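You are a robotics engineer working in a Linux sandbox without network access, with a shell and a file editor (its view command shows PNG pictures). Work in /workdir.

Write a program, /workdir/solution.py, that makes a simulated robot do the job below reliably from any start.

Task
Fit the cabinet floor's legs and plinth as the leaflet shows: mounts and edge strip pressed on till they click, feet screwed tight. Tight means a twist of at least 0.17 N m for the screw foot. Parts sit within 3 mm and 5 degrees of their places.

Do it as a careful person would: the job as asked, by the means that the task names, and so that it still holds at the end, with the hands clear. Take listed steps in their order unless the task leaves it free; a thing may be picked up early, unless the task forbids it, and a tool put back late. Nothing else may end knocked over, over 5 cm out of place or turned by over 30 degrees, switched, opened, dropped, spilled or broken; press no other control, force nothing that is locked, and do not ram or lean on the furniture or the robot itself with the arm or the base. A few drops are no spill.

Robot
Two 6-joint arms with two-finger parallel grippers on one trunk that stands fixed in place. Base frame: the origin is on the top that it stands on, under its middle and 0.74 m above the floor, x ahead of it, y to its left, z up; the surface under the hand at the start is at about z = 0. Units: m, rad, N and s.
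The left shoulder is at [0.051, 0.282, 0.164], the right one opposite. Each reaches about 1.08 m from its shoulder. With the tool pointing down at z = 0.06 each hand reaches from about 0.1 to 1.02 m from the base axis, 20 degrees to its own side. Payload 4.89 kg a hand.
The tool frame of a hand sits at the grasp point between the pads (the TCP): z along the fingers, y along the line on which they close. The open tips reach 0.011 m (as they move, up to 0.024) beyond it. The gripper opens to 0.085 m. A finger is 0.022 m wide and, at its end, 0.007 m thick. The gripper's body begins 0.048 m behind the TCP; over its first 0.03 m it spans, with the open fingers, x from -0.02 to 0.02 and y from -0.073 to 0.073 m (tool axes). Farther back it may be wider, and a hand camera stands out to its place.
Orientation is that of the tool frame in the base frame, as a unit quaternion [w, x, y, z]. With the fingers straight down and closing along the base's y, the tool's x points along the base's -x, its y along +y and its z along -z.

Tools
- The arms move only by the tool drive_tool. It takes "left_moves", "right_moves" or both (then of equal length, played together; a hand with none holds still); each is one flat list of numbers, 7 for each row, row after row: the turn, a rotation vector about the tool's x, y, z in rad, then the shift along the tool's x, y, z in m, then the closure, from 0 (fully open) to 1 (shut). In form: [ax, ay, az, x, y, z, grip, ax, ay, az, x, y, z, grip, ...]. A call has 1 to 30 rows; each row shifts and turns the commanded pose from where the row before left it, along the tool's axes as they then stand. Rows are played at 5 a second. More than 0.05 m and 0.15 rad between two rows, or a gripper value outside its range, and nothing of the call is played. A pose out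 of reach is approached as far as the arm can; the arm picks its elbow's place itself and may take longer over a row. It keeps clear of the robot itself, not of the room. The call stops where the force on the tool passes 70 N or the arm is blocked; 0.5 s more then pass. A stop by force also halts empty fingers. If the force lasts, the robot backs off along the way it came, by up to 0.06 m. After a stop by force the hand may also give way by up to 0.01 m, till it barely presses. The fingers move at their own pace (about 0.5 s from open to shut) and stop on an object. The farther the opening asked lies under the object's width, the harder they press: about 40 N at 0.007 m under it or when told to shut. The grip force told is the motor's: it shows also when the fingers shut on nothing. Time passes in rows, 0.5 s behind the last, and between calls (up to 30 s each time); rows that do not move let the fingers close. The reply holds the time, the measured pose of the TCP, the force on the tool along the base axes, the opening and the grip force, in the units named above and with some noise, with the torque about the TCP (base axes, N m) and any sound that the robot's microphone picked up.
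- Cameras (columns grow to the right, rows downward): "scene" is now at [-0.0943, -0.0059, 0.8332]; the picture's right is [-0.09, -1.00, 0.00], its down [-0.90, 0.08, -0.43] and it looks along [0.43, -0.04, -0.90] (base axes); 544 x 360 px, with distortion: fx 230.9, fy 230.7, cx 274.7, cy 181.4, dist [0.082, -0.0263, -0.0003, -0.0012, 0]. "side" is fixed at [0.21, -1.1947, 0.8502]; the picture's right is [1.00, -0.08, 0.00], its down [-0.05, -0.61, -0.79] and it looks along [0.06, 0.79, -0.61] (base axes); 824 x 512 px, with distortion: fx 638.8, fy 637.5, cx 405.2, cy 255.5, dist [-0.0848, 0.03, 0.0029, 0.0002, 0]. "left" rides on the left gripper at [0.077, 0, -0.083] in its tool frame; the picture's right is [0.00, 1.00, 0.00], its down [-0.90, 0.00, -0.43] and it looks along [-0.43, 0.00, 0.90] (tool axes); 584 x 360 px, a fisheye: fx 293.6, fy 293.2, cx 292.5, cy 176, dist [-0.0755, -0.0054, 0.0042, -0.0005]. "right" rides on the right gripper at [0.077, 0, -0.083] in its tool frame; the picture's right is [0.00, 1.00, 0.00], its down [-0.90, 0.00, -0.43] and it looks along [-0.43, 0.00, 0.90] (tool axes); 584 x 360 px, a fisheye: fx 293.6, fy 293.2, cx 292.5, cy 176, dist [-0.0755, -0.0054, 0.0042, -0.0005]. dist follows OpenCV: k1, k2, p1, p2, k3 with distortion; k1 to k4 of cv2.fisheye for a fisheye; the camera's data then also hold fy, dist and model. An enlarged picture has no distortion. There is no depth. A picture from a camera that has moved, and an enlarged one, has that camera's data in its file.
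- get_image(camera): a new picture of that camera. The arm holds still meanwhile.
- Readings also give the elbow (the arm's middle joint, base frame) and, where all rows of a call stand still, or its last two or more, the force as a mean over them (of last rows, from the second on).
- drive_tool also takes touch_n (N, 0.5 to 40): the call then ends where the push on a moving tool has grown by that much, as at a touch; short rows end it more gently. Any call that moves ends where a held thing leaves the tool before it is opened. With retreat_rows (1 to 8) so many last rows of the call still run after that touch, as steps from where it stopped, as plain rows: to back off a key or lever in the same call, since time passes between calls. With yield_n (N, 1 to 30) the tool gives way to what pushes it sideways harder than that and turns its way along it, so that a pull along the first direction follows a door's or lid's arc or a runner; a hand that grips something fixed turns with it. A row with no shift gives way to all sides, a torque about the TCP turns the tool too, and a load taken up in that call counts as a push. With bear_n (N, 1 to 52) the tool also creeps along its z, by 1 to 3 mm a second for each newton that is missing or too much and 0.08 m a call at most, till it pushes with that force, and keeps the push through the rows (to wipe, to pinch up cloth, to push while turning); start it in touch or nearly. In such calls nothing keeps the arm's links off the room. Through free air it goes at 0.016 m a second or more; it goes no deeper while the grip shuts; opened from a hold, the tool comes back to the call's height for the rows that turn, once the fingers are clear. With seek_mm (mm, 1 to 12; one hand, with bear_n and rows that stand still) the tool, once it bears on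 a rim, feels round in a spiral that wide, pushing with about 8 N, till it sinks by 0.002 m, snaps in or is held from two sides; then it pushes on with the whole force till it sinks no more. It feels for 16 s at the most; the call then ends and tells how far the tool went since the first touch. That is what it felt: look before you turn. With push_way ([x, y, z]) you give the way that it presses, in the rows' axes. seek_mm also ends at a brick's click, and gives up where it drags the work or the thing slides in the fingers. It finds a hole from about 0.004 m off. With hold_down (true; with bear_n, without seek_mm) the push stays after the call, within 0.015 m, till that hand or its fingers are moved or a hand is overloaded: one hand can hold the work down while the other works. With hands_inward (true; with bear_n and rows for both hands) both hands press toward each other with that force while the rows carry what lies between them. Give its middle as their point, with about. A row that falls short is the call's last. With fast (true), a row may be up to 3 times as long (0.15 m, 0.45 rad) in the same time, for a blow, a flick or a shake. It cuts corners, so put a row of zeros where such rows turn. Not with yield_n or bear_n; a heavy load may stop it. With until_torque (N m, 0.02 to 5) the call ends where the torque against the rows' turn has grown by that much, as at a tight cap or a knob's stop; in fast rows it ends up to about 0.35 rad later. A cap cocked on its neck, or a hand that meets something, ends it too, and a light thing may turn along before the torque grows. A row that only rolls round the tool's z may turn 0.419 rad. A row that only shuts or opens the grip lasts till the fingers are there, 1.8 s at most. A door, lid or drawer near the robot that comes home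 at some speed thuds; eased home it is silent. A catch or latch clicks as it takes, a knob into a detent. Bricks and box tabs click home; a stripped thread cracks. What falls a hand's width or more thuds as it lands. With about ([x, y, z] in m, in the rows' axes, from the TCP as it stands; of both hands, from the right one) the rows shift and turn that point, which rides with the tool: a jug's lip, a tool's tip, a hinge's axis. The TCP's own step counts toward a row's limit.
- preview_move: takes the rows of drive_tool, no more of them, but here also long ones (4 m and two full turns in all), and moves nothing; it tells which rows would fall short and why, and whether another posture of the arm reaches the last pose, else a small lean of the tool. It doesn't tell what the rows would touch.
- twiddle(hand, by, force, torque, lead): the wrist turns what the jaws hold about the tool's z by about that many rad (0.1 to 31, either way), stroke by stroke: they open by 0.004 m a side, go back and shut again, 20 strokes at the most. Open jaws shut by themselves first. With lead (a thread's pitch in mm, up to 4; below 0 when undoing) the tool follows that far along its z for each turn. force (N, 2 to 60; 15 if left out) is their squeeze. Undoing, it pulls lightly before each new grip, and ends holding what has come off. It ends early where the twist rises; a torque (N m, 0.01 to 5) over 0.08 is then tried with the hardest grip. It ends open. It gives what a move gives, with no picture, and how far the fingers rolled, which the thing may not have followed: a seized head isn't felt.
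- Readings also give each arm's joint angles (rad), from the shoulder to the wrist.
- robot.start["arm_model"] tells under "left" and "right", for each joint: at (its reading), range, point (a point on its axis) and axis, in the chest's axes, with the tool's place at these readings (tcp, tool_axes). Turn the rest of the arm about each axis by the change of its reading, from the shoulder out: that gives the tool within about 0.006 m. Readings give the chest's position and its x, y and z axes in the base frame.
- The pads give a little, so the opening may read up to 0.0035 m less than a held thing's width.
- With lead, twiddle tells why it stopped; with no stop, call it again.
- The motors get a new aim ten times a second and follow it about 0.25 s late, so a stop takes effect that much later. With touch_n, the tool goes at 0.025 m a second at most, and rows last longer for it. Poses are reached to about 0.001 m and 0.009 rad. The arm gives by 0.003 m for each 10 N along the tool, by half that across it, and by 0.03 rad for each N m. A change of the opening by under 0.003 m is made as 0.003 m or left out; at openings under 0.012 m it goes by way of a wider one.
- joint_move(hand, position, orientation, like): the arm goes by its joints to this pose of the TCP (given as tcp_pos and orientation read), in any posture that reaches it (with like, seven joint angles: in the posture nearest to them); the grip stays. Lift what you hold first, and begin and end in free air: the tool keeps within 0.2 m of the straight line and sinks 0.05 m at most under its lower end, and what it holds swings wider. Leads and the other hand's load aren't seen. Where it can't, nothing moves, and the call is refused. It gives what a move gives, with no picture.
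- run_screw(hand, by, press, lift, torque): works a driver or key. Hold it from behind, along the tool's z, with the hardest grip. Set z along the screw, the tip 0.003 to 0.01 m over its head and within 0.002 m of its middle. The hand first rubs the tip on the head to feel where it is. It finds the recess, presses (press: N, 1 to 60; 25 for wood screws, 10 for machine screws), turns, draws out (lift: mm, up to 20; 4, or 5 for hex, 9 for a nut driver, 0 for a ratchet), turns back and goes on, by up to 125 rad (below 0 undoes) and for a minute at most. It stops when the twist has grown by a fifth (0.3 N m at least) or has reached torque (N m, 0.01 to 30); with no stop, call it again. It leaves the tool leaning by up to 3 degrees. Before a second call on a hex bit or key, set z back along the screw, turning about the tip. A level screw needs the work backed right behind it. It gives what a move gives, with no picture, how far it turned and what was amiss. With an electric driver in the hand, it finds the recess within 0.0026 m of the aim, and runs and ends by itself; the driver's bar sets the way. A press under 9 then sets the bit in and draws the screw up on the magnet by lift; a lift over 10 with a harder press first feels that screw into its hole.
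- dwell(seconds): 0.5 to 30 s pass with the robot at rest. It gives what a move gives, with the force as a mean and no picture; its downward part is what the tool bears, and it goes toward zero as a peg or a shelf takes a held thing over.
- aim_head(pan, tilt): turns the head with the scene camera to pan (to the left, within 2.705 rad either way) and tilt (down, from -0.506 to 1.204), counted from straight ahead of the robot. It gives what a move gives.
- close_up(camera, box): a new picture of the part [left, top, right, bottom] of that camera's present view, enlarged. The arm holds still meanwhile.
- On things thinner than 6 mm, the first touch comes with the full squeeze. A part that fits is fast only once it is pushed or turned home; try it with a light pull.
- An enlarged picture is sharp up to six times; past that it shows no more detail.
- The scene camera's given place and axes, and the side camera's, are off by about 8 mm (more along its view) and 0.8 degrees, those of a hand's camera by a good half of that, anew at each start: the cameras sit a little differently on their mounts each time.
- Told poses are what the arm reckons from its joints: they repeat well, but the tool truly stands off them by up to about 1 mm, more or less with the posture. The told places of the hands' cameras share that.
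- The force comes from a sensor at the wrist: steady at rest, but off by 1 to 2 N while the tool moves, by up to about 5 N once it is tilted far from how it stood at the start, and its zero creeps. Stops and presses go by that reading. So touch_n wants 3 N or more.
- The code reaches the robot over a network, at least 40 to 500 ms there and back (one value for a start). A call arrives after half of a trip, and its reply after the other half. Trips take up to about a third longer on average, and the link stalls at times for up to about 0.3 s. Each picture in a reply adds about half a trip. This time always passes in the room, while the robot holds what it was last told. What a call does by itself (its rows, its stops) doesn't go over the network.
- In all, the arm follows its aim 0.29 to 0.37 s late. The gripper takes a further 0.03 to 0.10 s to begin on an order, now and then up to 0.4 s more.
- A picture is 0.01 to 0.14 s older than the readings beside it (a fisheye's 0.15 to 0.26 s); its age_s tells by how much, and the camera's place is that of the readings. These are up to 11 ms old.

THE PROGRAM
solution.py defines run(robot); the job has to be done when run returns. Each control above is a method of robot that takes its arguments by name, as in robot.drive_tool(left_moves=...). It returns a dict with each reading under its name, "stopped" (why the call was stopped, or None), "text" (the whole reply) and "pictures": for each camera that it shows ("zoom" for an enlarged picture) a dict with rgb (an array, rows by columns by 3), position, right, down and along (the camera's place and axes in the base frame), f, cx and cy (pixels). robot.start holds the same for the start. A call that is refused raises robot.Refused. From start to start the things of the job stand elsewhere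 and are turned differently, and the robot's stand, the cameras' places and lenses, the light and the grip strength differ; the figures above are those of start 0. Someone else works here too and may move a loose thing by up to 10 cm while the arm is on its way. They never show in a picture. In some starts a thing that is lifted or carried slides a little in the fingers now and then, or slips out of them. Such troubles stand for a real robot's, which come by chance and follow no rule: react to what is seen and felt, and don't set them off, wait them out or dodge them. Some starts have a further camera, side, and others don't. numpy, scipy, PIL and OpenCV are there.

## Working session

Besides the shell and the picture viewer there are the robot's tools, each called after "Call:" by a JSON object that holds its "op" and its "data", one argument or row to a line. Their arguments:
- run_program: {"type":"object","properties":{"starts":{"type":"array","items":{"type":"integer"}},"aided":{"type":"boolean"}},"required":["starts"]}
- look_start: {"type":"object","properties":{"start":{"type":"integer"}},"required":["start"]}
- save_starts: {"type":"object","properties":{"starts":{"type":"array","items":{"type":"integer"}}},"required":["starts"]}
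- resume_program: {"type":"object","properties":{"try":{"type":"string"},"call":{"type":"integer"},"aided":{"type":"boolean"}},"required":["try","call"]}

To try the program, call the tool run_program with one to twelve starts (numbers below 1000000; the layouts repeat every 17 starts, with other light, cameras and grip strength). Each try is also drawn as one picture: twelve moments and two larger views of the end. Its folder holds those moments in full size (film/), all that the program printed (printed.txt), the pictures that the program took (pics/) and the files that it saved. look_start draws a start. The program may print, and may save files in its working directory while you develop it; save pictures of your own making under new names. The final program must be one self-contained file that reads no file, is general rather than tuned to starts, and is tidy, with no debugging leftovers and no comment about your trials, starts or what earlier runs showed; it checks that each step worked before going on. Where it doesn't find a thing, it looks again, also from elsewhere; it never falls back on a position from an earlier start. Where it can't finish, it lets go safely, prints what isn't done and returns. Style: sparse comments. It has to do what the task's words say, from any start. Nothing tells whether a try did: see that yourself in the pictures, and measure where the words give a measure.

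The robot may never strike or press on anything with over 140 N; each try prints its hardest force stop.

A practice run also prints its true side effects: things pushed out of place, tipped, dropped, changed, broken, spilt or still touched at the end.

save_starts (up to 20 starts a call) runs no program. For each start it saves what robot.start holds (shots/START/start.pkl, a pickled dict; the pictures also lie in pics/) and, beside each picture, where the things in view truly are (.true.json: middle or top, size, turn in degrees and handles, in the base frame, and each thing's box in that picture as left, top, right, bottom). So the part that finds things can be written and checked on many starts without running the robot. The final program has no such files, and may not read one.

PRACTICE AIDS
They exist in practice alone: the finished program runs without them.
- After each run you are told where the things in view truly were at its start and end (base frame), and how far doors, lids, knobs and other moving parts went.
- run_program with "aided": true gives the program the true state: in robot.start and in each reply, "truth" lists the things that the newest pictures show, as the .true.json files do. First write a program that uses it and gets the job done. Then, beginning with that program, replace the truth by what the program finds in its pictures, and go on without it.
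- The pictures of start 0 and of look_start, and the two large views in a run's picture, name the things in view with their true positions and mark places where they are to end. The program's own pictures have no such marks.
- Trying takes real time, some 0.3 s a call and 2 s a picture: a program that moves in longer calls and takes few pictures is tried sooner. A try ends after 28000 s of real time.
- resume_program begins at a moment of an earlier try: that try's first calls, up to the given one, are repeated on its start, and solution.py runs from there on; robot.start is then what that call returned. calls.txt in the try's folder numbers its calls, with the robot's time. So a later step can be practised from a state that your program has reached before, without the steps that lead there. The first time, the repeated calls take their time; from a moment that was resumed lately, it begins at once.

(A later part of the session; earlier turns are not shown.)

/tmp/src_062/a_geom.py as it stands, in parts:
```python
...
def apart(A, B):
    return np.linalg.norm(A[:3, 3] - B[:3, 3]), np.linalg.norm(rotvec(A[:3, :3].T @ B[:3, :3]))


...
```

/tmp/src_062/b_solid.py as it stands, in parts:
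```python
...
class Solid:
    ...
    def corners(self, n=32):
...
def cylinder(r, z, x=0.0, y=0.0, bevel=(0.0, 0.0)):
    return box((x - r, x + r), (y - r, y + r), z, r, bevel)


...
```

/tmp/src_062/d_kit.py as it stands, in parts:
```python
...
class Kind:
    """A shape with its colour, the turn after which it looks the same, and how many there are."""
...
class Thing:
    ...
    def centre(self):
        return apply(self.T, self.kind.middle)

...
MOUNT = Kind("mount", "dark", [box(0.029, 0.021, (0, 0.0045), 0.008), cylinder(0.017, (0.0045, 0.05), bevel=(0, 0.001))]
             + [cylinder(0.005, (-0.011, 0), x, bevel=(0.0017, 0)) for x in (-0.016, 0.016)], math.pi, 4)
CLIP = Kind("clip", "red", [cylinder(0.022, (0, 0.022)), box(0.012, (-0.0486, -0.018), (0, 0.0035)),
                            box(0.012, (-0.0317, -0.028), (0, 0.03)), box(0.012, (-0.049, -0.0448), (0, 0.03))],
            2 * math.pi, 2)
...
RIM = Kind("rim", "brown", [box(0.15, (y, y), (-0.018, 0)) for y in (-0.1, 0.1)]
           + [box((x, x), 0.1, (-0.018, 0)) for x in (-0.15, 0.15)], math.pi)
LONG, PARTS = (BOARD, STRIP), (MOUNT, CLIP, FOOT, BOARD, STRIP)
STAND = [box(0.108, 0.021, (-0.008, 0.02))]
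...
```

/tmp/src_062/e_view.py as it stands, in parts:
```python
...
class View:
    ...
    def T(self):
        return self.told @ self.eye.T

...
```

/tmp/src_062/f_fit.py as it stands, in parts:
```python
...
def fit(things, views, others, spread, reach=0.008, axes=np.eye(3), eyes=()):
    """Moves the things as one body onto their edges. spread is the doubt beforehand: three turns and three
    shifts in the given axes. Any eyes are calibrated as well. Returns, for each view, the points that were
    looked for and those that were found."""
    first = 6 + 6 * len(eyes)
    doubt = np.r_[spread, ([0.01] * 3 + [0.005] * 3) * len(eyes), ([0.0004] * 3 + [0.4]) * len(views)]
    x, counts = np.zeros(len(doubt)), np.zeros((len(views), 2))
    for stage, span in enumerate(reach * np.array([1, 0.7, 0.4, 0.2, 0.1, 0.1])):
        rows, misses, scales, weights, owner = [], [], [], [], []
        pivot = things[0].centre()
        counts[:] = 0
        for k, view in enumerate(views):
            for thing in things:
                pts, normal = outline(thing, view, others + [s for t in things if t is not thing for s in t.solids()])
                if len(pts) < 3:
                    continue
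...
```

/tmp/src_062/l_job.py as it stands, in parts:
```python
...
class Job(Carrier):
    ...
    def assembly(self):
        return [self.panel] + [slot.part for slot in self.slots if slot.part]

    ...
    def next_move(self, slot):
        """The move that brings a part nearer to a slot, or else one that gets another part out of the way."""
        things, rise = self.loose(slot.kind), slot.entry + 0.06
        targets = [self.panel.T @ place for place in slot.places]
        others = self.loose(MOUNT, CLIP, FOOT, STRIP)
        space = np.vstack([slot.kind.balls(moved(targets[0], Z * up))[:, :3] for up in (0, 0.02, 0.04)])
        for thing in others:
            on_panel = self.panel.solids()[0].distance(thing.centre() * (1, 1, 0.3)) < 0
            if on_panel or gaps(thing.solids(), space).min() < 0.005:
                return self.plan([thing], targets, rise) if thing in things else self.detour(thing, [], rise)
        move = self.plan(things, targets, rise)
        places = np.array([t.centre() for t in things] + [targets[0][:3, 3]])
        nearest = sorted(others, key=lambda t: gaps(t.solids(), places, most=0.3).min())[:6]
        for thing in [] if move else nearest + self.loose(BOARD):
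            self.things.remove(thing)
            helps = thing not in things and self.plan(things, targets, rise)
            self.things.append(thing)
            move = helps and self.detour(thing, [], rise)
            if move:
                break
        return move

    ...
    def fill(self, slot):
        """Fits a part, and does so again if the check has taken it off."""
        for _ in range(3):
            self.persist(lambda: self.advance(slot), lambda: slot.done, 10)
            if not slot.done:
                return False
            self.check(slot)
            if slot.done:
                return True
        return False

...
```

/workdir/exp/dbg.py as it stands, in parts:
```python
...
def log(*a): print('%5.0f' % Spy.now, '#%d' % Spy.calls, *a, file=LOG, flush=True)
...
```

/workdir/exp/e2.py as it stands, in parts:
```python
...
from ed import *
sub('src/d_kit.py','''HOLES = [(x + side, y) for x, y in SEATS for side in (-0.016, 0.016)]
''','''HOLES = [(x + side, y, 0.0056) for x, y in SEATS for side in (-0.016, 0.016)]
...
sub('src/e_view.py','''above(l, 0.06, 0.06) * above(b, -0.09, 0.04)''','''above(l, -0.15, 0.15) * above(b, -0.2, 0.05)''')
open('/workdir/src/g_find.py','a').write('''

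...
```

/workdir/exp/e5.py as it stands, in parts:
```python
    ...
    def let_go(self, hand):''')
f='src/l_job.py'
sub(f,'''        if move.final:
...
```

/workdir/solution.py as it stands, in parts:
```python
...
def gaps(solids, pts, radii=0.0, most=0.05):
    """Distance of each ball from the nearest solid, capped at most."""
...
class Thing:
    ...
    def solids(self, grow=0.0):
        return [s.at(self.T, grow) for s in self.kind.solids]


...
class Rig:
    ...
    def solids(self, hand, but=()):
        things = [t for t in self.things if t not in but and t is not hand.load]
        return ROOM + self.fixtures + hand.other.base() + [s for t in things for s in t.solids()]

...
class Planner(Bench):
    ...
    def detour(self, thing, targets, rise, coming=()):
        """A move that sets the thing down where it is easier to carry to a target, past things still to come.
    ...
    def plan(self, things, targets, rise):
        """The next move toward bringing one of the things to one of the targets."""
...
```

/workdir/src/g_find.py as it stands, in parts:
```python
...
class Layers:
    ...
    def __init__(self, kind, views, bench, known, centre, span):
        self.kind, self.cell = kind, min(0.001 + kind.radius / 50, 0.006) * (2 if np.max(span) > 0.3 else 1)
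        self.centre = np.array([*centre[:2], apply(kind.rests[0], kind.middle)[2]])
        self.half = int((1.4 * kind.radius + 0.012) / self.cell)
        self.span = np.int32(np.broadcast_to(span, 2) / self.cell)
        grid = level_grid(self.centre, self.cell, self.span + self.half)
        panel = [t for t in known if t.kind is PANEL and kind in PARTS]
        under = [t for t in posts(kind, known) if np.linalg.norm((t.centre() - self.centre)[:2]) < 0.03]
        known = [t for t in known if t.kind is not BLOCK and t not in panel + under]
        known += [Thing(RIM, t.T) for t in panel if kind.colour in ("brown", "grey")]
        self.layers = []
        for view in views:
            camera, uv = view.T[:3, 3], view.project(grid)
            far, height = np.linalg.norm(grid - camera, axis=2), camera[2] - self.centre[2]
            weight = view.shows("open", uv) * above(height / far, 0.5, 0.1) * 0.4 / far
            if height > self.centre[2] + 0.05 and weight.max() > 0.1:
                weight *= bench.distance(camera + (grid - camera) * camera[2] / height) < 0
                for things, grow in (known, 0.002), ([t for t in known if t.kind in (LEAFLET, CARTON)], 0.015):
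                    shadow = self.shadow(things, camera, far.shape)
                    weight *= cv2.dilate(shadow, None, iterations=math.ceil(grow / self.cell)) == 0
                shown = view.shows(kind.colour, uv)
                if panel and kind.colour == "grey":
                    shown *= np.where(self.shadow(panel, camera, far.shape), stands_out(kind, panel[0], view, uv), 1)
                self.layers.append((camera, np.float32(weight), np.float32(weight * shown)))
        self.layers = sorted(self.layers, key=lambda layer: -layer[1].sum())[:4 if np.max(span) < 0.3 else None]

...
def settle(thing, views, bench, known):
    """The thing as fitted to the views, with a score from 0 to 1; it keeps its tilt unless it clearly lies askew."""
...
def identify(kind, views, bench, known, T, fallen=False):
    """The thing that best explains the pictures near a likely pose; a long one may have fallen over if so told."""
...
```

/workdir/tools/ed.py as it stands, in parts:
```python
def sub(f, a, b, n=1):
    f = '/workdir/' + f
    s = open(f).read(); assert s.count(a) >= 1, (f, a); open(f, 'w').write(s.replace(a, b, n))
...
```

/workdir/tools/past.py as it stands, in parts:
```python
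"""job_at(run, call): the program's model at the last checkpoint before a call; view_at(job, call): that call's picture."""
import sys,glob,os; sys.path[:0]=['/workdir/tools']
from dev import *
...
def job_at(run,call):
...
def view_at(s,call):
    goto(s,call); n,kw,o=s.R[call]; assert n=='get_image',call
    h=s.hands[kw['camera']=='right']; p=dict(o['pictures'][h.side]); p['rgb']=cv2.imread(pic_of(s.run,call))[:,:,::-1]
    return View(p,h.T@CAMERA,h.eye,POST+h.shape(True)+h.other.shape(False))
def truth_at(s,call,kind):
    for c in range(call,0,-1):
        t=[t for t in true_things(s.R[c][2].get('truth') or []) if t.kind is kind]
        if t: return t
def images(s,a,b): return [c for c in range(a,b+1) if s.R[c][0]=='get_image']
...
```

Call:
{"op": "run_program", "data": {
  "starts": [172,173,174,175,176,177,178,179],
  "aided": true
}}

```text
start 172: the program ran to its end; ended at 566 s after 243 calls; force stops 0; side effects: none; picture: runs/063_start172/film.png
truly, at the start (base frame, m): cabinet floor panel middle [0.199, 0.16, 0.012], turned -84.0 degrees; plinth clip middle [0.546, 0.557, 0.015], turned 31.0 degrees; plinth clip middle [0.51, -0.226, 0.015], turned 22.0 degrees; plinth board middle [0.34, 0.36, 0.047], turned 0.0 degrees; leg mount middle [0.387, 0.245, 0.023], turned -96.0 degrees; screw foot middle [0.403, 0.472, 0.028], turned 117.0 degrees; leg mount middle [0.145, -0.176, 0.02], turned -82.0 degrees; screw foot middle [0.229, -0.292, 0.028], turned -164.0 degrees; leg mount middle [0.174, 0.549, 0.02], turned 49.0 degrees; screw foot middle [0.472, 0.297, 0.028], turned 107.0 degrees; leg mount middle [0.438, 0.102, 0.023], turned -3.0 degrees; screw foot middle [0.34, -0.335, 0.028], turned -26.0 degrees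; plinth edge strip middle [0.351, -0.07, 0.008], turned -2.0 degrees; leaflet middle [0.629, 0.091, 0.133], turned -93.0 degrees
truly, at the end (base frame, m): cabinet floor panel middle [0.278, 0.167, 0.012], turned -84.0 degrees; plinth clip middle [0.202, 0.265, 0.041], turned -84.0 degrees; plinth clip middle [0.223, 0.056, 0.041], turned -85.0 degrees; plinth board middle [0.34, 0.36, 0.047], turned 0.0 degrees; leg mount middle [0.319, 0.277, 0.041], turned -84.0 degrees; screw foot middle [0.403, 0.472, 0.028], turned 117.0 degrees; leg mount middle [0.237, 0.057, 0.041], turned -84.0 degrees; screw foot middle [0.229, -0.292, 0.028], turned -164.0 degrees; leg mount middle [0.215, 0.266, 0.041], turned 96.0 degrees; screw foot middle [0.472, 0.297, 0.028], turned 107.0 degrees; leg mount middle [0.34, 0.068, 0.041], turned -84.0 degrees; screw foot middle [0.34, -0.335, 0.028], turned -26.0 degrees; plinth edge strip middle [0.351, -0.07, 0.008], turned -2.0 degrees
Not done: a foot is not fitted; a foot is not fitted; a foot is not fitted; a foot is not fitted; a board is not fitted; a strip is not fitted

start 173: the program ran to its end; ended at 1476 s after 506 calls; force stops 0; side effects: none; picture: runs/063_start173/film.png
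truly, at the start (base frame, m): cabinet floor panel middle [0.33, -0.15, 0.012], turned -90.0 degrees; plinth clip middle [0.301, 0.325, 0.015], turned -139.0 degrees; plinth clip middle [0.465, -0.544, 0.015], turned 109.0 degrees; plinth board middle [0.34, 0.06, 0.047], turned 0.0 degrees; leg mount middle [0.51, 0.215, 0.02], turned 164.0 degrees; screw foot middle [0.158, 0.271, 0.028], turned 123.0 degrees; leg mount middle [0.204, -0.392, 0.02], turned 107.0 degrees; screw foot middle [0.192, -0.505, 0.028], turned 116.0 degrees; leg mount middle [0.172, 0.176, 0.02], turned 108.0 degrees; screw foot middle [0.421, 0.327, 0.028], turned 90.0 degrees; leg mount middle [0.504, -0.415, 0.02], turned 149.0 degrees; screw foot middle [0.31, -0.657, 0.028], turned 92.0 degrees; plinth edge strip middle [0.34, -0.359, 0.008], turned 0.0 degrees; leaflet middle [0.63, -0.078, 0.133], turned -93.0 degrees; taped screw carton middle [0.71, -0.7, 0.03], turned -98.0 degrees
truly, at the end (base frame, m): cabinet floor panel middle [0.33, -0.151, 0.012], turned -90.0 degrees; plinth clip middle [0.265, -0.046, 0.041], turned -90.0 degrees; plinth clip middle [0.265, -0.255, 0.041], turned -90.0 degrees; plinth board middle [0.34, 0.06, 0.047], turned 0.0 degrees; leg mount middle [0.382, -0.046, 0.041], turned 90.0 degrees; screw foot middle [0.158, 0.271, 0.028], turned 123.0 degrees; leg mount middle [0.279, -0.256, 0.041], turned -90.0 degrees; screw foot middle [0.192, -0.505, 0.028], turned 116.0 degrees; leg mount middle [0.278, -0.046, 0.041], turned 90.0 degrees; screw foot middle [0.421, 0.327, 0.028], turned 90.0 degrees; leg mount middle [0.383, -0.256, 0.041], turned -90.0 degrees; screw foot middle [0.31, -0.657, 0.028], turned 92.0 degrees; plinth edge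 strip middle [0.34, -0.359, 0.008], turned 0.0 degrees
Setback: a clip slipped out
Setback: a clip slipped out
Setback: a clip slipped out
Setback: a clip slipped out
Setback: a clip is not where it was
Setback: a clip is not where it was
Not done: a foot is not fitted; a foot is not fitted; a foot is not fitted; a foot is not fitted; a board is not fitted; a strip is not fitted

start 174: the program ran to its end; ended at 1044 s after 373 calls; force stops 0; side effects: none; picture: runs/063_start174/film.png
truly, at the start (base frame, m): cabinet floor panel middle [0.283, -0.095, 0.012], turned 176.0 degrees; plinth clip middle [0.353, 0.32, 0.015], turned 179.0 degrees; plinth clip middle [0.538, -0.479, 0.015], turned -8.0 degrees; plinth board middle [0.34, 0.06, 0.047], turned 0.0 degrees; leg mount middle [0.489, 0.206, 0.02], turned -104.0 degrees; screw foot middle [0.106, 0.146, 0.028], turned -12.0 degrees; leg mount middle [0.405, -0.342, 0.027], turned -82.0 degrees; screw foot middle [0.135, -0.27, 0.028], turned -79.0 degrees; leg mount middle [0.181, 0.134, 0.02], turned 89.0 degrees; screw foot middle [0.19, 0.318, 0.028], turned 68.0 degrees; leg mount middle [0.18, -0.546, 0.02], turned -177.0 degrees; screw foot middle [0.447, -0.624, 0.028], turned -65.0 degrees; plinth edge strip middle [0.32, -0.358, 0.008], turned -9.0 degrees; leaflet middle [0.625, -0.174, 0.133], turned -85.0 degrees; taped screw carton middle [0.71, -0.7, 0.03], turned -98.0 degrees
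truly, at the end (base frame, m): cabinet floor panel middle [0.283, -0.095, 0.012], turned 176.0 degrees; plinth clip middle [0.392, -0.038, 0.043], turned 176.0 degrees; plinth clip middle [0.384, 0.023, 0.023], turned -107.0 degrees; plinth board middle [0.34, 0.06, 0.047], turned 0.0 degrees; leg mount middle [0.391, -0.051, 0.041], turned 175.0 degrees; screw foot middle [0.106, 0.146, 0.028], turned -12.0 degrees; leg mount middle [0.182, -0.036, 0.041], turned -3.0 degrees; screw foot middle [0.135, -0.27, 0.028], turned -79.0 degrees; leg mount middle [0.384, -0.155, 0.041], turned 176.0 degrees; screw foot middle [0.19, 0.318, 0.028], turned 68.0 degrees; leg mount middle [0.174, -0.14, 0.041], turned -3.0 degrees; screw foot middle [0.447, -0.624, 0.028], turned -65.0 degrees; plinth edge strip middle [0.32, -0.361, 0.008], turned -10.0 degrees
Setback: the right arm was held up (stopped in row 6 (right hand): the held thing left the tool; the commanded pose is now the measured one)
Setback: a clip slipped out
Setback: a clip is not where it was
Setback: a clip is not where it was
Setback: a clip is not where it was
Setback: a clip slipped out
Setback: no way was found to move a clip
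Setback: no way was found to move a clip
Not done: a clip is not fitted; a clip is not fitted; a foot is not fitted; a foot is not fitted; a foot is not fitted; a foot is not fitted; a board is not fitted; a strip is not fitted

start 175: the program ran to its end; ended at 1078 s after 364 calls; force stops 0; side effects: none; picture: runs/063_start175/film.png
truly, at the start (base frame, m): cabinet floor panel middle [0.33, 0.05, 0.012], turned -90.0 degrees; plinth clip middle [0.514, 0.324, 0.015], turned -71.0 degrees; plinth clip middle [0.119, -0.241, 0.015], turned -26.0 degrees; plinth board middle [0.34, 0.26, 0.047], turned 0.0 degrees; leg mount middle [0.173, 0.315, 0.02], turned -17.0 degrees; screw foot middle [0.179, 0.501, 0.028], turned -106.0 degrees; leg mount middle [0.47, -0.216, 0.02], turned 149.0 degrees; screw foot middle [0.255, -0.325, 0.036], turned -90.0 degrees; leg mount middle [0.43, 0.443, 0.02], turned 128.0 degrees; screw foot middle [0.137, 0.131, 0.028], turned 163.0 degrees; leg mount middle [0.071, -0.111, 0.02], turned -34.0 degrees; screw foot middle [0.432, -0.387, 0.028], turned 64.0 degrees; plinth edge strip middle [0.261, -0.147, 0.008], turned -5.0 degrees; leaflet middle [0.628, 0.011, 0.133], turned -92.0 degrees; taped screw carton middle [0.71, -0.5, 0.03], turned -98.0 degrees
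truly, at the end (base frame, m): cabinet floor panel middle [0.33, 0.05, 0.012], turned -90.0 degrees; plinth clip middle [0.265, -0.055, 0.041], turned -90.0 degrees; plinth clip middle [0.265, 0.155, 0.041], turned -90.0 degrees; plinth board middle [0.34, 0.26, 0.047], turned 0.0 degrees; leg mount middle [0.278, 0.155, 0.041], turned -90.0 degrees; screw foot middle [0.179, 0.501, 0.028], turned -106.0 degrees; leg mount middle [0.382, 0.155, 0.041], turned -91.0 degrees; screw foot middle [0.255, -0.325, 0.036], turned -90.0 degrees; leg mount middle [0.382, -0.055, 0.041], turned 90.0 degrees; screw foot middle [0.137, 0.131, 0.028], turned 163.0 degrees; leg mount middle [0.278, -0.055, 0.041], turned 90.0 degrees; screw foot middle [0.432, -0.387, 0.028], turned 64.0 degrees; plinth edge strip middle [0.261, -0.147, 0.008], turned -5.0 degrees
Setback: a clip slipped out
Setback: a clip is not where it was
Setback: a clip slipped out
Setback: a clip slipped out
Not done: a foot is not fitted; a foot is not fitted; a foot is not fitted; a foot is not fitted; a board is not fitted; a strip is not fitted

start 176: the program ran to its end; ended at 594 s after 267 calls; force stops 0; side effects: none; picture: runs/063_start176/film.png
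truly, at the start (base frame, m): cabinet floor panel middle [0.304, -0.064, 0.012], turned 91.0 degrees; plinth clip middle [0.546, 0.259, 0.015], turned 160.0 degrees; plinth clip middle [0.448, -0.534, 0.015], turned 84.0 degrees; plinth board middle [0.29, 0.11, 0.047], turned 0.0 degrees; leg mount middle [0.112, 0.286, 0.02], turned -47.0 degrees; screw foot middle [0.105, 0.188, 0.02], turned -83.0 degrees; leg mount middle [0.368, -0.283, 0.025], turned 102.0 degrees; screw foot middle [0.08, -0.549, 0.02], turned -100.0 degrees; leg mount middle [0.11, 0.082, 0.02], turned -165.0 degrees; screw foot middle [0.35, 0.299, 0.028], turned 17.0 degrees; leg mount middle [0.248, -0.324, 0.034], turned -102.0 degrees; screw foot middle [0.393, -0.393, 0.028], turned 103.0 degrees; plinth edge strip middle [0.29, -0.31, 0.008], turned 0.0 degrees; leaflet middle [0.601, -0.079, 0.133], turned -97.0 degrees; taped screw carton middle [0.66, -0.65, 0.03], turned -98.0 degrees
truly, at the end (base frame, m): cabinet floor panel middle [0.304, -0.064, 0.012], turned 91.0 degrees; plinth clip middle [0.368, 0.041, 0.041], turned 91.0 degrees; plinth clip middle [0.371, -0.167, 0.041], turned 91.0 degrees; plinth board middle [0.29, 0.11, 0.047], turned 0.0 degrees; leg mount middle [0.253, -0.17, 0.041], turned 91.0 degrees; screw foot middle [0.105, 0.188, 0.02], turned -83.0 degrees; leg mount middle [0.25, 0.04, 0.041], turned -89.0 degrees; screw foot middle [0.08, -0.549, 0.02], turned -100.0 degrees; leg mount middle [0.354, 0.042, 0.041], turned -89.0 degrees; screw foot middle [0.35, 0.299, 0.028], turned 17.0 degrees; leg mount middle [0.357, -0.168, 0.041], turned -90.0 degrees; screw foot middle [0.393, -0.393, 0.028], turned 103.0 degrees; plinth edge strip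 middle [0.29, -0.31, 0.007], turned 0.0 degrees
Not done: a foot is not fitted; a foot is not fitted; a foot is not fitted; a foot is not fitted; a board is not fitted; a strip is not fitted

start 177: the program ran to its end; ended at 992 s after 420 calls; force stops 0; side effects: none; picture: runs/063_start177/film.png
truly, at the start (base frame, m): cabinet floor panel middle [0.31, -0.11, 0.012], turned -170.0 degrees; plinth clip middle [0.545, 0.216, 0.015], turned 54.0 degrees; plinth clip middle [0.622, -0.477, 0.015], turned -73.0 degrees; plinth board middle [0.34, 0.06, 0.047], turned 0.0 degrees; leg mount middle [0.173, 0.253, 0.02], turned -129.0 degrees; screw foot middle [0.091, 0.105, 0.028], turned 98.0 degrees; leg mount middle [0.445, -0.578, 0.02], turned -4.0 degrees; screw foot middle [0.288, -0.288, 0.031], turned 1.0 degrees; leg mount middle [0.414, 0.138, 0.02], turned -144.0 degrees; screw foot middle [0.294, 0.341, 0.028], turned -86.0 degrees; leg mount middle [0.218, -0.387, 0.027], turned -53.0 degrees; screw foot middle [0.366, -0.595, 0.028], turned 65.0 degrees; plinth edge strip middle [0.34, -0.36, 0.008], turned 0.0 degrees; leaflet middle [0.634, -0.212, 0.133], turned -93.0 degrees; taped screw carton middle [0.71, -0.7, 0.03], turned -98.0 degrees
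truly, at the end (base frame, m): cabinet floor panel middle [0.309, -0.11, 0.012], turned -170.0 degrees; plinth clip middle [0.402, -0.028, 0.041], turned -170.0 degrees; plinth clip middle [0.195, -0.064, 0.041], turned -171.0 degrees; plinth board middle [0.34, 0.06, 0.047], turned 0.0 degrees; leg mount middle [0.404, -0.041, 0.041], turned -170.0 degrees; screw foot middle [0.091, 0.105, 0.028], turned 98.0 degrees; leg mount middle [0.422, -0.144, 0.041], turned -170.0 degrees; screw foot middle [0.288, -0.288, 0.031], turned 1.0 degrees; leg mount middle [0.197, -0.077, 0.041], turned -171.0 degrees; screw foot middle [0.294, 0.341, 0.028], turned -86.0 degrees; leg mount middle [0.215, -0.179, 0.041], turned -170.0 degrees; screw foot middle [0.366, -0.595, 0.028], turned 65.0 degrees; plinth edge strip middle [0.34, -0.36, 0.008], turned 0.0 degrees
Setback: the left arm was held up (stopped in row 5 (left hand): the held thing left the tool; the commanded pose is now the measured one)
Setback: a clip slipped out
Setback: a clip slipped out
Setback: a clip slipped out
Setback: a clip slipped out
Not done: a foot is not fitted; a foot is not fitted; a foot is not fitted; a foot is not fitted; a board is not fitted; a strip is not fitted

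start 178: the program ran to its end; ended at 1793 s after 517 calls; force stops 0; side effects: none; picture: runs/063_start178/film.png
truly, at the start (base frame, m): cabinet floor panel middle [0.33, -0.05, 0.012], turned -90.0 degrees; plinth clip middle [0.556, 0.286, 0.015], turned 89.0 degrees; plinth clip middle [0.575, -0.311, 0.015], turned -8.0 degrees; plinth board middle [0.34, 0.16, 0.047], turned 0.0 degrees; leg mount middle [0.308, 0.404, 0.02], turned -12.0 degrees; screw foot middle [0.185, 0.275, 0.028], turned -55.0 degrees; leg mount middle [0.4, -0.286, 0.029], turned 179.0 degrees; screw foot middle [0.034, -0.262, 0.028], turned -156.0 degrees; leg mount middle [0.167, 0.011, 0.02], turned -121.0 degrees; screw foot middle [0.4, 0.383, 0.028], turned 3.0 degrees; leg mount middle [0.228, -0.261, 0.031], turned -173.0 degrees; screw foot middle [0.166, -0.527, 0.028], turned 21.0 degrees; plinth edge strip middle [0.34, -0.26, 0.008], turned 0.0 degrees; leaflet middle [0.655, -0.027, 0.133], turned -92.0 degrees
truly, at the end (base frame, m): cabinet floor panel middle [0.329, -0.05, 0.012], turned -90.0 degrees; plinth clip middle [0.264, -0.155, 0.041], turned -90.0 degrees; plinth clip middle [0.264, 0.055, 0.041], turned -90.0 degrees; plinth board middle [0.34, 0.16, 0.047], turned 0.0 degrees; leg mount middle [0.278, -0.155, 0.041], turned -90.0 degrees; screw foot middle [0.185, 0.275, 0.028], turned -55.0 degrees; leg mount middle [0.381, 0.056, 0.041], turned 90.0 degrees; screw foot middle [0.034, -0.262, 0.028], turned -156.0 degrees; leg mount middle [0.277, 0.055, 0.041], turned -89.0 degrees; screw foot middle [0.4, 0.383, 0.028], turned 3.0 degrees; leg mount middle [0.382, -0.154, 0.041], turned -90.0 degrees; screw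 foot middle [0.166, -0.527, 0.028], turned 21.0 degrees; plinth edge strip middle [0.34, -0.26, 0.007], turned 0.0 degrees
Setback: the right arm was held up (stopped in row 4 (right hand): the held thing left the tool; the commanded pose is now the measured one)
Setback: a clip slipped out
Setback: a clip slipped out
Setback: a clip slipped out
Setback: a clip was not found
Setback: a clip is not where it was
Setback: a clip is not where it was
Setback: a clip is not where it was
Setback: a clip is not where it was
Setback: a clip slipped out
Not done: a foot is not fitted; a foot is not fitted; a foot is not fitted; a foot is not fitted; a board is not fitted; a strip is not fitted

start 179: the program ran to its end; ended at 1305 s after 446 calls; force stops 0; side effects: none; picture: runs/063_start179/film.png
truly, at the start (base frame, m): cabinet floor panel middle [0.213, -0.012, 0.012], turned -95.0 degrees; plinth clip middle [0.461, 0.332, 0.015], turned 176.0 degrees; plinth clip middle [0.406, -0.275, 0.015], turned -170.0 degrees; plinth board middle [0.34, 0.21, 0.047], turned 0.0 degrees; leg mount middle [0.285, 0.437, 0.02], turned 81.0 degrees; screw foot middle [0.359, 0.523, 0.028], turned -53.0 degrees; leg mount middle [0.484, -0.392, 0.02], turned -178.0 degrees; screw foot middle [0.249, -0.49, 0.028], turned -116.0 degrees; leg mount middle [0.345, 0.29, 0.044], turned -90.0 degrees; screw foot middle [0.606, 0.337, 0.028], turned 129.0 degrees; leg mount middle [0.451, -0.005, 0.021], turned 122.0 degrees; screw foot middle [0.411, -0.368, 0.02], turned 133.0 degrees; plinth edge strip middle [0.34, -0.21, 0.008], turned 0.0 degrees; leaflet middle [0.637, 0.03, 0.133], turned -85.0 degrees; taped screw carton middle [0.71, -0.55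, 0.03], turned -98.0 degrees
truly, at the end (base frame, m): cabinet floor panel middle [0.271, -0.015, 0.012], turned -95.0 degrees; plinth clip middle [0.21, 0.094, 0.072], turned -94.0 degrees; plinth clip middle [0.64, 0.459, 0.015], turned 0.0 degrees; plinth board middle [0.34, 0.21, 0.047], turned 0.0 degrees; leg mount middle [0.211, -0.116, 0.041], turned -95.0 degrees; screw foot middle [0.359, 0.523, 0.028], turned -53.0 degrees; leg mount middle [0.314, -0.124, 0.041], turned -95.0 degrees; screw foot middle [0.249, -0.49, 0.028], turned -116.0 degrees; leg mount middle [0.331, 0.085, 0.041], turned -95.0 degrees; screw foot middle [0.606, 0.337, 0.028], turned 129.0 degrees; leg mount middle [0.228, 0.094, 0.041], turned 85.0 degrees; screw foot middle [0.411, -0.368, 0.02], turned 133.0 degrees; plinth edge strip middle [0.34, -0.21, 0.008], turned 0.0 degrees
Setback: the left arm was held up (stopped in row 3 (left hand): the held thing left the tool; the commanded pose is now the measured one)
Setback: a clip is not where it was
Setback: a clip is not where it was
Setback: a clip slipped out
Setback: a clip is not where it was
Setback: a clip slipped out
Not done: a clip is not fitted; a clip is not fitted; a foot is not fitted; a foot is not fitted; a foot is not fitted; a foot is not fitted; a board is not fitted; a strip is not fitted
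```

```bash
cd /workdir; for r in 174 179; do echo == $r; grep -E "SETBACK|XBUG|XDROP|review|search|next_move|inspect|fill" runs/063_start$r/log.txt | sed -n '/next_move \w* clip/,$p' | cut -c1-170 | head -60; done
```

```text
== 174
  432 #205 next_move right clip (353.4,319.7,15.1) cost 1.6 w44 lean 0,0 FINAL to (391.6,-51.7,26.0) 
  439 #208 inspect err (-0.2,-0.6,-0.5) yaw -0.3 tilt 0.4/0 
  448 #212 take SETBACK the right arm was held up (stopped in row 6 (right hand): the held thing left the tool; the commanded pose is now the measured one)
  449 #214 search clip True 
  449 #214 next_move right clip (538.3,-478.7,14.0) cost 1.8 w44 lean 0,0 FINAL to (391.6,-51.7,26.0) 
  456 #216 inspect err (0.3,0.1,-1.1) yaw -0.5 tilt 0.2/0 
  477 #226 XDROP clip (391.1,-51.4,157.4) 0.0355
  482 #229 check_hold SETBACK a clip slipped out
  482 #229 seat SETBACK a clip slipped out
  486 #232 search clip True [3.6s]
  503 #240 review board True err (0.4,-0.2,-0.4) yaw -0.1 tilt 0.1/0 z [-0.  0.  1.] 
  503 #240 next_move left clip (381.4,-20.6,19.1) cost 22.0 w22 lean 9,9 detour to (581.8,291.7,21.9) 
  512 #244 review clip False err (0.4,-11.6,-40.9) yaw -87.5 tilt 89.7/63 z [-0.7 -0.7  0. ] [2.2s]
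  512 #244 inspect SETBACK a clip is not where it was
  512 #244 take SETBACK a clip is not where it was
  516 #246 search clip True [2.6s]
  528 #252 review board True err (-0.5,-0.4,0.4) yaw -0.1 tilt 0.2/0 z [ 0. -0.  1.] 
  528 #252 next_move left clip (385.7,-16.8,42.2) cost 1.7 w44 lean 6,0 FINAL to (391.7,-51.5,25.7) 
  538 #256 review clip False err (4.7,-7.8,-17.8) yaw -4.3 tilt 5.7/63 z [0.1 0.  1. ] [2.3s]
  538 #256 inspect SETBACK a clip is not where it was
  538 #256 take SETBACK a clip is not where it was
  543 #258 search clip True [5.8s]
  557 #264 review board True err (0.0,-0.5,-0.1) yaw 0.1 tilt 0.3/0 z [-0. -0.  1.] 
  557 #264 next_move left clip (384.3,-13.8,54.1) cost 1.5 w44 lean 8,0 FINAL to (391.7,-51.5,25.7) 
  564 #268 review clip True err (4.0,-4.1,-2.3) yaw -14.1 tilt 92.7/63 z [-0.5  0.9 -0. ] 
  564 #268 inspect err (4.0,-4.1,-2.3) yaw -14.1 tilt 92.7/63 [2.2s]
  564 #268 next_move left clip (385.0,-13.1,57.7) cost 4.9 w44 lean 3,3 detour to (587.1,147.6,50.5) 
  573 #272 review clip False err (4.0,-4.1,-2.3) yaw -14.1 tilt 92.7/63 z [-0.5  0.9 -0. ] 
  573 #272 inspect SETBACK a clip is not where it was
  573 #272 take SETBACK a clip is not where it was
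  760 #296 search clip False [153.1s]
  788 #303 review board True err (0.6,-0.0,-0.2) yaw -0.1 tilt 0.1/0 z [-0.  0.  1.] 
  788 #303 next_move left clip (438.1,267.6,19.2) cost 6.3 w22 lean 28,50 detour to (492.9,267.6,50.5) 
  792 #305 inspect err (0.3,-0.1,-0.3) yaw -0.1 tilt 90.1/90 
  812 #316 inspect err (-0.1,-0.5,0.8) yaw 0.6 tilt 93.4/93 
  812 #316 next_move left clip (501.9,280.5,35.8) cost 3.4 w44 lean 65,30 FINAL to (391.7,-51.5,25.7) 
  816 #318 inspect err (-0.6,-0.2,0.2) yaw 0.6 tilt 93.4/93 
  835 #328 XDROP clip (392.1,-56.3,122.0) 0.0359
  838 #331 check_hold SETBACK a clip slipped out
  838 #331 seat SETBACK a clip slipped out
 1001 #356 search clip True [132.5s]
 1021 #362 review board True err (0.2,-1.0,-0.2) yaw -0.2 tilt 0.1/0 z [-0. -0.  1.] 
 1021 #362 next_move NONE 
 1031 #367 review clip True err (0.9,-1.2,-1.5) yaw 0.5 tilt 28.7/32 z [0.  0.5 0.9] 
 1037 #371 review clip True err (0.0,-1.1,-1.2) yaw 0.1 tilt 1.5/3 z [-0. -0.  1.] 
 1037 #371 next_move NONE 
 1037 #371 fill ======== clip False loose 0 [325.5s]
== 179
  395 #206 next_move left clip (461.2,331.7,14.5) cost 1.7 w44 lean 0,0 FINAL to (227.4,94.0,25.7) 
  399 #208 inspect err (0.4,-0.6,-0.3) yaw -0.2 tilt 0.6/0 
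  418 #218 XDROP clip (227.7,93.1,106.2) 0.0396
  446 #242 seat SETBACK the left arm was held up (stopped in row 3 (left hand): the held thing left the tool; the commanded pose is now the measured one)
  597 #263 search clip True [132.1s]
  621 #269 review board True err (0.2,0.0,0.1) yaw -0.1 tilt 0.0/0 z [ 0. -0.  1.] 
  621 #269 next_move right clip (214.6,94.3,39.6) cost 1.6 w44 lean 0,0 FINAL to (227.6,94.3,25.8) 
  630 #273 review clip False err (0.6,0.3,-1.4) yaw -0.3 tilt 0.3/0 z [ 0. -0.  1.] 
  630 #273 inspect SETBACK a clip is not where it was
  630 #273 take SETBACK a clip is not where it was
  765 #296 search clip True [123.8s]
  806 #302 review board True err (0.1,-0.3,-0.2) yaw -0.0 tilt 0.3/0 z [-0.  0.  1.] 
  806 #302 next_move right clip (214.4,94.4,38.2) cost 1.9 w44 lean 0,0 FINAL to (227.6,94.3,25.8) 
  818 #307 review clip False err (0.4,0.4,-2.8) yaw -0.2 tilt 0.2/0 z [-0.  0.  1.] 
  818 #307 inspect SETBACK a clip is not where it was
  818 #307 take SETBACK a clip is not where it was
  954 #327 search clip False [118.5s]
  980 #334 review board True err (-0.2,0.1,-0.3) yaw -0.1 tilt 0.1/0 z [-0.  0.  1.] 
  980 #334 next_move left clip (405.7,-274.5,10.4) cost 28.8 w24 lean 6,6 detour to (475.5,-96.9,25.3) 
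  987 #336 inspect err (0.9,-1.1,-2.1) yaw 0.8 tilt 0.5/0 
  987 #336 next_move left clip (406.9,-276.1,12.9) cost 3.7 w71 lean 1,0 detour to (471.7,-93.2,0.0) 
  991 #338 inspect err (0.7,-1.3,-1.9) yaw 0.9 tilt 0.7/0 
 1011 #349 inspect err (1.5,0.0,-2.2) yaw 1.1 tilt 0.6/4 
 1011 #349 next_move left clip (461.5,-100.0,14.8) cost 1.7 w44 lean 1,0 FINAL to (227.6,94.3,25.8) 
 1015 #351 inspect err (1.0,-0.0,-1.9) yaw 0.4 tilt 1.6/4 
 1032 #361 XDROP clip (228.3,94.4,104.2) 0.036
 1036 #364 check_hold SETBACK a clip slipped out
 1036 #364 seat SETBACK a clip slipped out
 1042 #368 search clip True [4.7s]
 1055 #374 review board True err (0.0,-0.1,0.1) yaw 0.0 tilt 0.1/0 z [0. 0. 1.] 
 1055 #374 next_move right clip (194.4,108.3,41.1) cost 24.5 w44 lean 27,50 detour to (572.4,-447.1,50.5) 
 1063 #378 review clip True err (-0.4,0.0,-1.1) yaw -0.1 tilt 8.7/8 z [0.2 0.  1. ] 
 1063 #378 inspect err (-0.4,0.0,-1.1) yaw -0.1 tilt 8.7/8 [2.1s]
 1063 #378 next_move left clip (214.6,95.0,67.9) cost 17.1 w24 lean 9,0 detour to (640.0,473.6,0.0) 
 1072 #381 inspect err (-0.3,-0.2,-1.2) yaw -0.2 tilt 8.8/8 
 1097 #394 review clip True err (0.3,0.6,-0.6) yaw 0.0 tilt 0.2/0 z [0. 0. 1.] 
 1097 #394 inspect err (0.3,0.6,-0.6) yaw 0.0 tilt 0.2/0 
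 1097 #394 next_move left clip (226.0,79.8,68.2) cost 1.6 w44 lean 9,0 FINAL to (227.0,93.2,26.1) 
 1105 #398 review clip False err (12.0,-14.2,27.2) yaw 79.0 tilt 9.3/0 z [ 0.2 -0.   1. ] 
 1105 #398 inspect SETBACK a clip is not where it was
 1105 #398 take SETBACK a clip is not where it was
 1240 #418 search clip True [118.8s]
 1265 #425 review board True err (-0.4,-0.1,-0.2) yaw -0.1 tilt 0.1/0 z [-0.  0.  1.] 
 1265 #425 next_move right clip (214.2,93.9,38.5) cost 1.9 w44 lean 0,0 FINAL to (227.0,93.2,26.1) 
 1272 #429 review clip True err (-0.1,0.1,-0.1) yaw -0.6 tilt 0.5/0 z [-0. -0.  1.] 
 1272 #429 inspect err (-0.1,0.1,-0.1) yaw -0.6 tilt 0.5/0 
 1293 #440 XDROP clip (227.1,92.3,122.1) 0.036
 1297 #443 check_hold SETBACK a clip slipped out
 1297 #443 seat SETBACK a clip slipped out
 1297 #443 fill ======== clip False loose 0 [526.3s]
```

```bash
cd /workdir && cat > /tmp/e.py <<'E'
import sys; sys.path[:0]=['/workdir/tools']
from ed import *
sub('src/g_find.py','''        known += [Thing(RIM, t.T) for t in panel if kind.colour in ("brown", "grey")]
''','''        known += [Thing(RIM, t.T) for t in panel if kind.colour in ("brown", "grey")]
        known += [Thing(TUBE, t.T) for t in under]
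''')
sub('src/d_kit.py','''LONG, PARTS =''','''TUBE = Kind("tube", "dark", [cylinder(0.015, (0.03, 0.05))], 0)
LONG, PARTS =''')
E
python /tmp/e.py; cat > exp/m5.py <<'E'
import sys; sys.path[:0]=['/workdir/tools']
from past import *
import re,time
cases=[]
for d in ['062_start161','062_start169']+['063_start%d'%n for n in range(173,180)]:
    for l in open('runs/'+d+'/log.txt'):
        m=re.match(r'\s*\d+ #(\d+) review clip (\w+)',l)
        if m: cases.append((d,int(m[1]),m[2]))
R0={}
def variants():
    yield 'tube15/30', [cylinder(0.015,(0.03,0.05))]
    yield 'tube17/30', [cylinder(0.017,(0.03,0.05))]
    yield 'tube15/45', [cylinder(0.015,(0.045,0.05))]
for d,c,ok in cases:
    s=job_at(d,c); cs=images(s,c-6,c)[-2:]; V=[view_at(s,k) for k in cs]
    tr=truth_at(s,c,CLIP); mounts=[t for t in s.assembly() if t.kind is MOUNT]
    ax=V[-1].T[:3,3]+0.21*V[-1].T[:3,2]
    t=min(tr,key=lambda t:np.linalg.norm(t.centre()-ax))
    if min(np.linalg.norm((m.T-t.T)[:2,3]) for m in mounts)>0.012: continue
    known=[k for k in s.things if k.kind is not CLIP or k in s.assembly()]
    out=[]
    for name,sol in variants():
        TUBE.solids=sol; TUBE.corners=[x.corners() for x in sol]
        r=identify(CLIP,V,s.top,known,t.T,True)
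        out.append('%.2f %dmm %d°|%s'%(r.score,1000*np.linalg.norm(r.centre()-t.centre()),np.degrees(apart(r.T,t.T)[1]),' '.join('%.2f'%settle(t,[v],s.top,known).score for v in V)))
    print(d,c,ok,'z%d t%d'%(1000*t.centre()[2],np.degrees(np.arccos(t.T[2,2]))),'   '.join(out),flush=True)
E
OMP_NUM_THREADS=1 timeout 560 python exp/m5.py
```

```text
062_start161 269 False z70 t14 0.83 2mm 1°|0.83 0.83   0.83 2mm 1°|0.83 0.83   0.84 2mm 1°|0.84 0.85
063_start173 364 False z41 t0 0.86 3mm 0°|0.86 0.84   0.85 3mm 0°|0.85 0.83   0.80 3mm 0°|0.77 0.83
063_start173 403 False z41 t0 0.85 2mm 0°|0.86 0.83   0.85 2mm 0°|0.87 0.82   0.80 2mm 0°|0.79 0.81
063_start173 437 True z41 t0 0.88 2mm 0°|0.88 0.85   0.90 1mm 0°|0.89 0.82   0.78 1mm 0°|0.74 0.85
063_start174 371 True z43 t3 0.75 2mm 3°|0.77 0.74   0.74 2mm 3°|0.76 0.73   0.74 2mm 3°|0.77 0.73
063_start175 240 False z41 t0 0.86 1mm 0°|0.86 0.82   0.85 1mm 0°|0.83 0.82   0.80 1mm 0°|0.77 0.80
063_start175 296 True z71 t20 0.86 1mm 4°|0.80 0.84   0.86 1mm 4°|0.80 0.85   0.87 1mm 4°|0.82 0.85
063_start177 292 True z41 t0 0.85 2mm 0°|0.85 0.86   0.85 2mm 0°|0.85 0.86   0.81 2mm 0°|0.80 0.82
063_start178 338 False z41 t0 0.83 0mm 0°|0.82 0.82   0.83 0mm 0°|0.81 0.83   0.78 0mm 0°|0.79 0.76
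063_start178 373 False z41 t0 0.85 0mm 0°|0.84 0.83   0.84 0mm 0°|0.80 0.83   0.81 0mm 0°|0.79 0.80
063_start178 406 False z41 t0 0.83 2mm 0°|0.85 0.84   0.83 2mm 0°|0.85 0.84   0.80 2mm 0°|0.83 0.78
063_start178 439 False z41 t0 0.86 1mm 0°|0.86 0.82   0.85 1mm 0°|0.83 0.82   0.80 1mm 0°|0.78 0.80
063_start178 469 True z41 t0 0.84 0mm 2°|0.83 0.84   0.84 0mm 2°|0.82 0.84   0.82 0mm 2°|0.81 0.82
063_start179 273 False z41 t0 0.85 0mm 1°|0.86 0.81   0.84 0mm 0°|0.82 0.81   0.79 0mm 1°|0.79 0.77
063_start179 307 False z41 t0 0.86 1mm 0°|0.85 0.82   0.85 1mm 0°|0.85 0.79   0.83 1mm 0°|0.81 0.83
063_start179 378 True z41 t0 0.65 25mm 6°|0.68 0.63   0.64 0mm 2°|0.67 0.62   0.67 25mm 6°|0.70 0.64
063_start179 398 False z41 t0 0.87 1mm 1°|0.84 0.86   0.86 1mm 1°|0.84 0.77   0.83 1mm 1°|0.81 0.80
063_start179 429 True z41 t0 0.84 0mm 0°|0.86 0.78   0.84 0mm 0°|0.86 0.78   0.79 0mm 0°|0.79 0.74
```

```bash
cd /workdir && cat > /tmp/e.py <<'E'
import sys; sys.path[:0]=['/workdir/tools']
from ed import *
sub('src/l_job.py','''            if on_panel or gaps(thing.solids(), space).min() < 0.005:
                return self.plan([thing], targets, rise) if thing in things else self.detour(thing, [], rise)
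''','''            if on_panel or gaps(thing.solids(), space).min() < 0.005:
                if thing not in things:
                    return self.detour(thing, [], rise)
                things = [thing]
                break
''')
sub('src/l_job.py','lambda: slot.done, 10)','lambda: slot.done, 14)')
sub('src/f_fit.py','for stage, span in enumerate(reach * np.array([1, 0.7, 0.4, 0.2, 0.1, 0.1])):','for span in reach * np.array([1, 0.7, 0.4, 0.2, 0.1, 0.1]):')
E
python /tmp/e.py; grep -n "stage" src/*.py; python tools/build.py; grep -n '.\{121,\}' solution.py; wc solution.py; head -30 solution.py; cat exp/k4.py | head -30
```

```text
  2414  15442 123323 solution.py
import math
import re

import cv2
import numpy as np
from scipy.spatial.transform import Rotation

X, Y, Z = np.eye(3)


# ---------------------------------------------------------------- geometry

def unit(v):
    v = np.asarray(v, float)
    return v / np.maximum(np.linalg.norm(v, axis=-1, keepdims=True), 1e-12)


def rot(v):
    return cv2.Rodrigues(np.asarray(v, float).reshape(3, 1))[0]


def rotvec(R):
    return Rotation.from_matrix(R).as_rotvec()


def pose(R=None, p=(0, 0, 0)):
    T = np.eye(4)
    if R is not None:
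        T[:3, :3] = R
    T[:3, 3] = p
import sys,time; sys.path[:0]=['/workdir/exp']
from k2 import *
res=pickle.load(open(f'exp/clips{sys.argv[1]}.pkl','rb')); n=np.zeros((2,2,2),int)
for run,c,f,gap,tilt,d,ts in res:
    v=view_of(run,f,gap); out=[]
    for k,(T,sc) in enumerate(ts):
        t=refine(Thing(CLIP,T),[v],bench,[]); ok=(t.T[2,2]<0)==(tilt>5); n[int(tilt>5),k,int(ok)]+=1; out.append((ok,round(t.score,2),round(sc,2)))
    right=int(tilt>5)
    if not out[right][0] or (not out[1-right][0] and out[1-right][1]>0.68): print(run,c,tilt,round(d,2),[(bool(a),float(b),float(c)) for a,b,c in out])
print('true upright: start up/flip [wrong,right]',n[0].tolist(),' true flipped',n[1].tolist())
```

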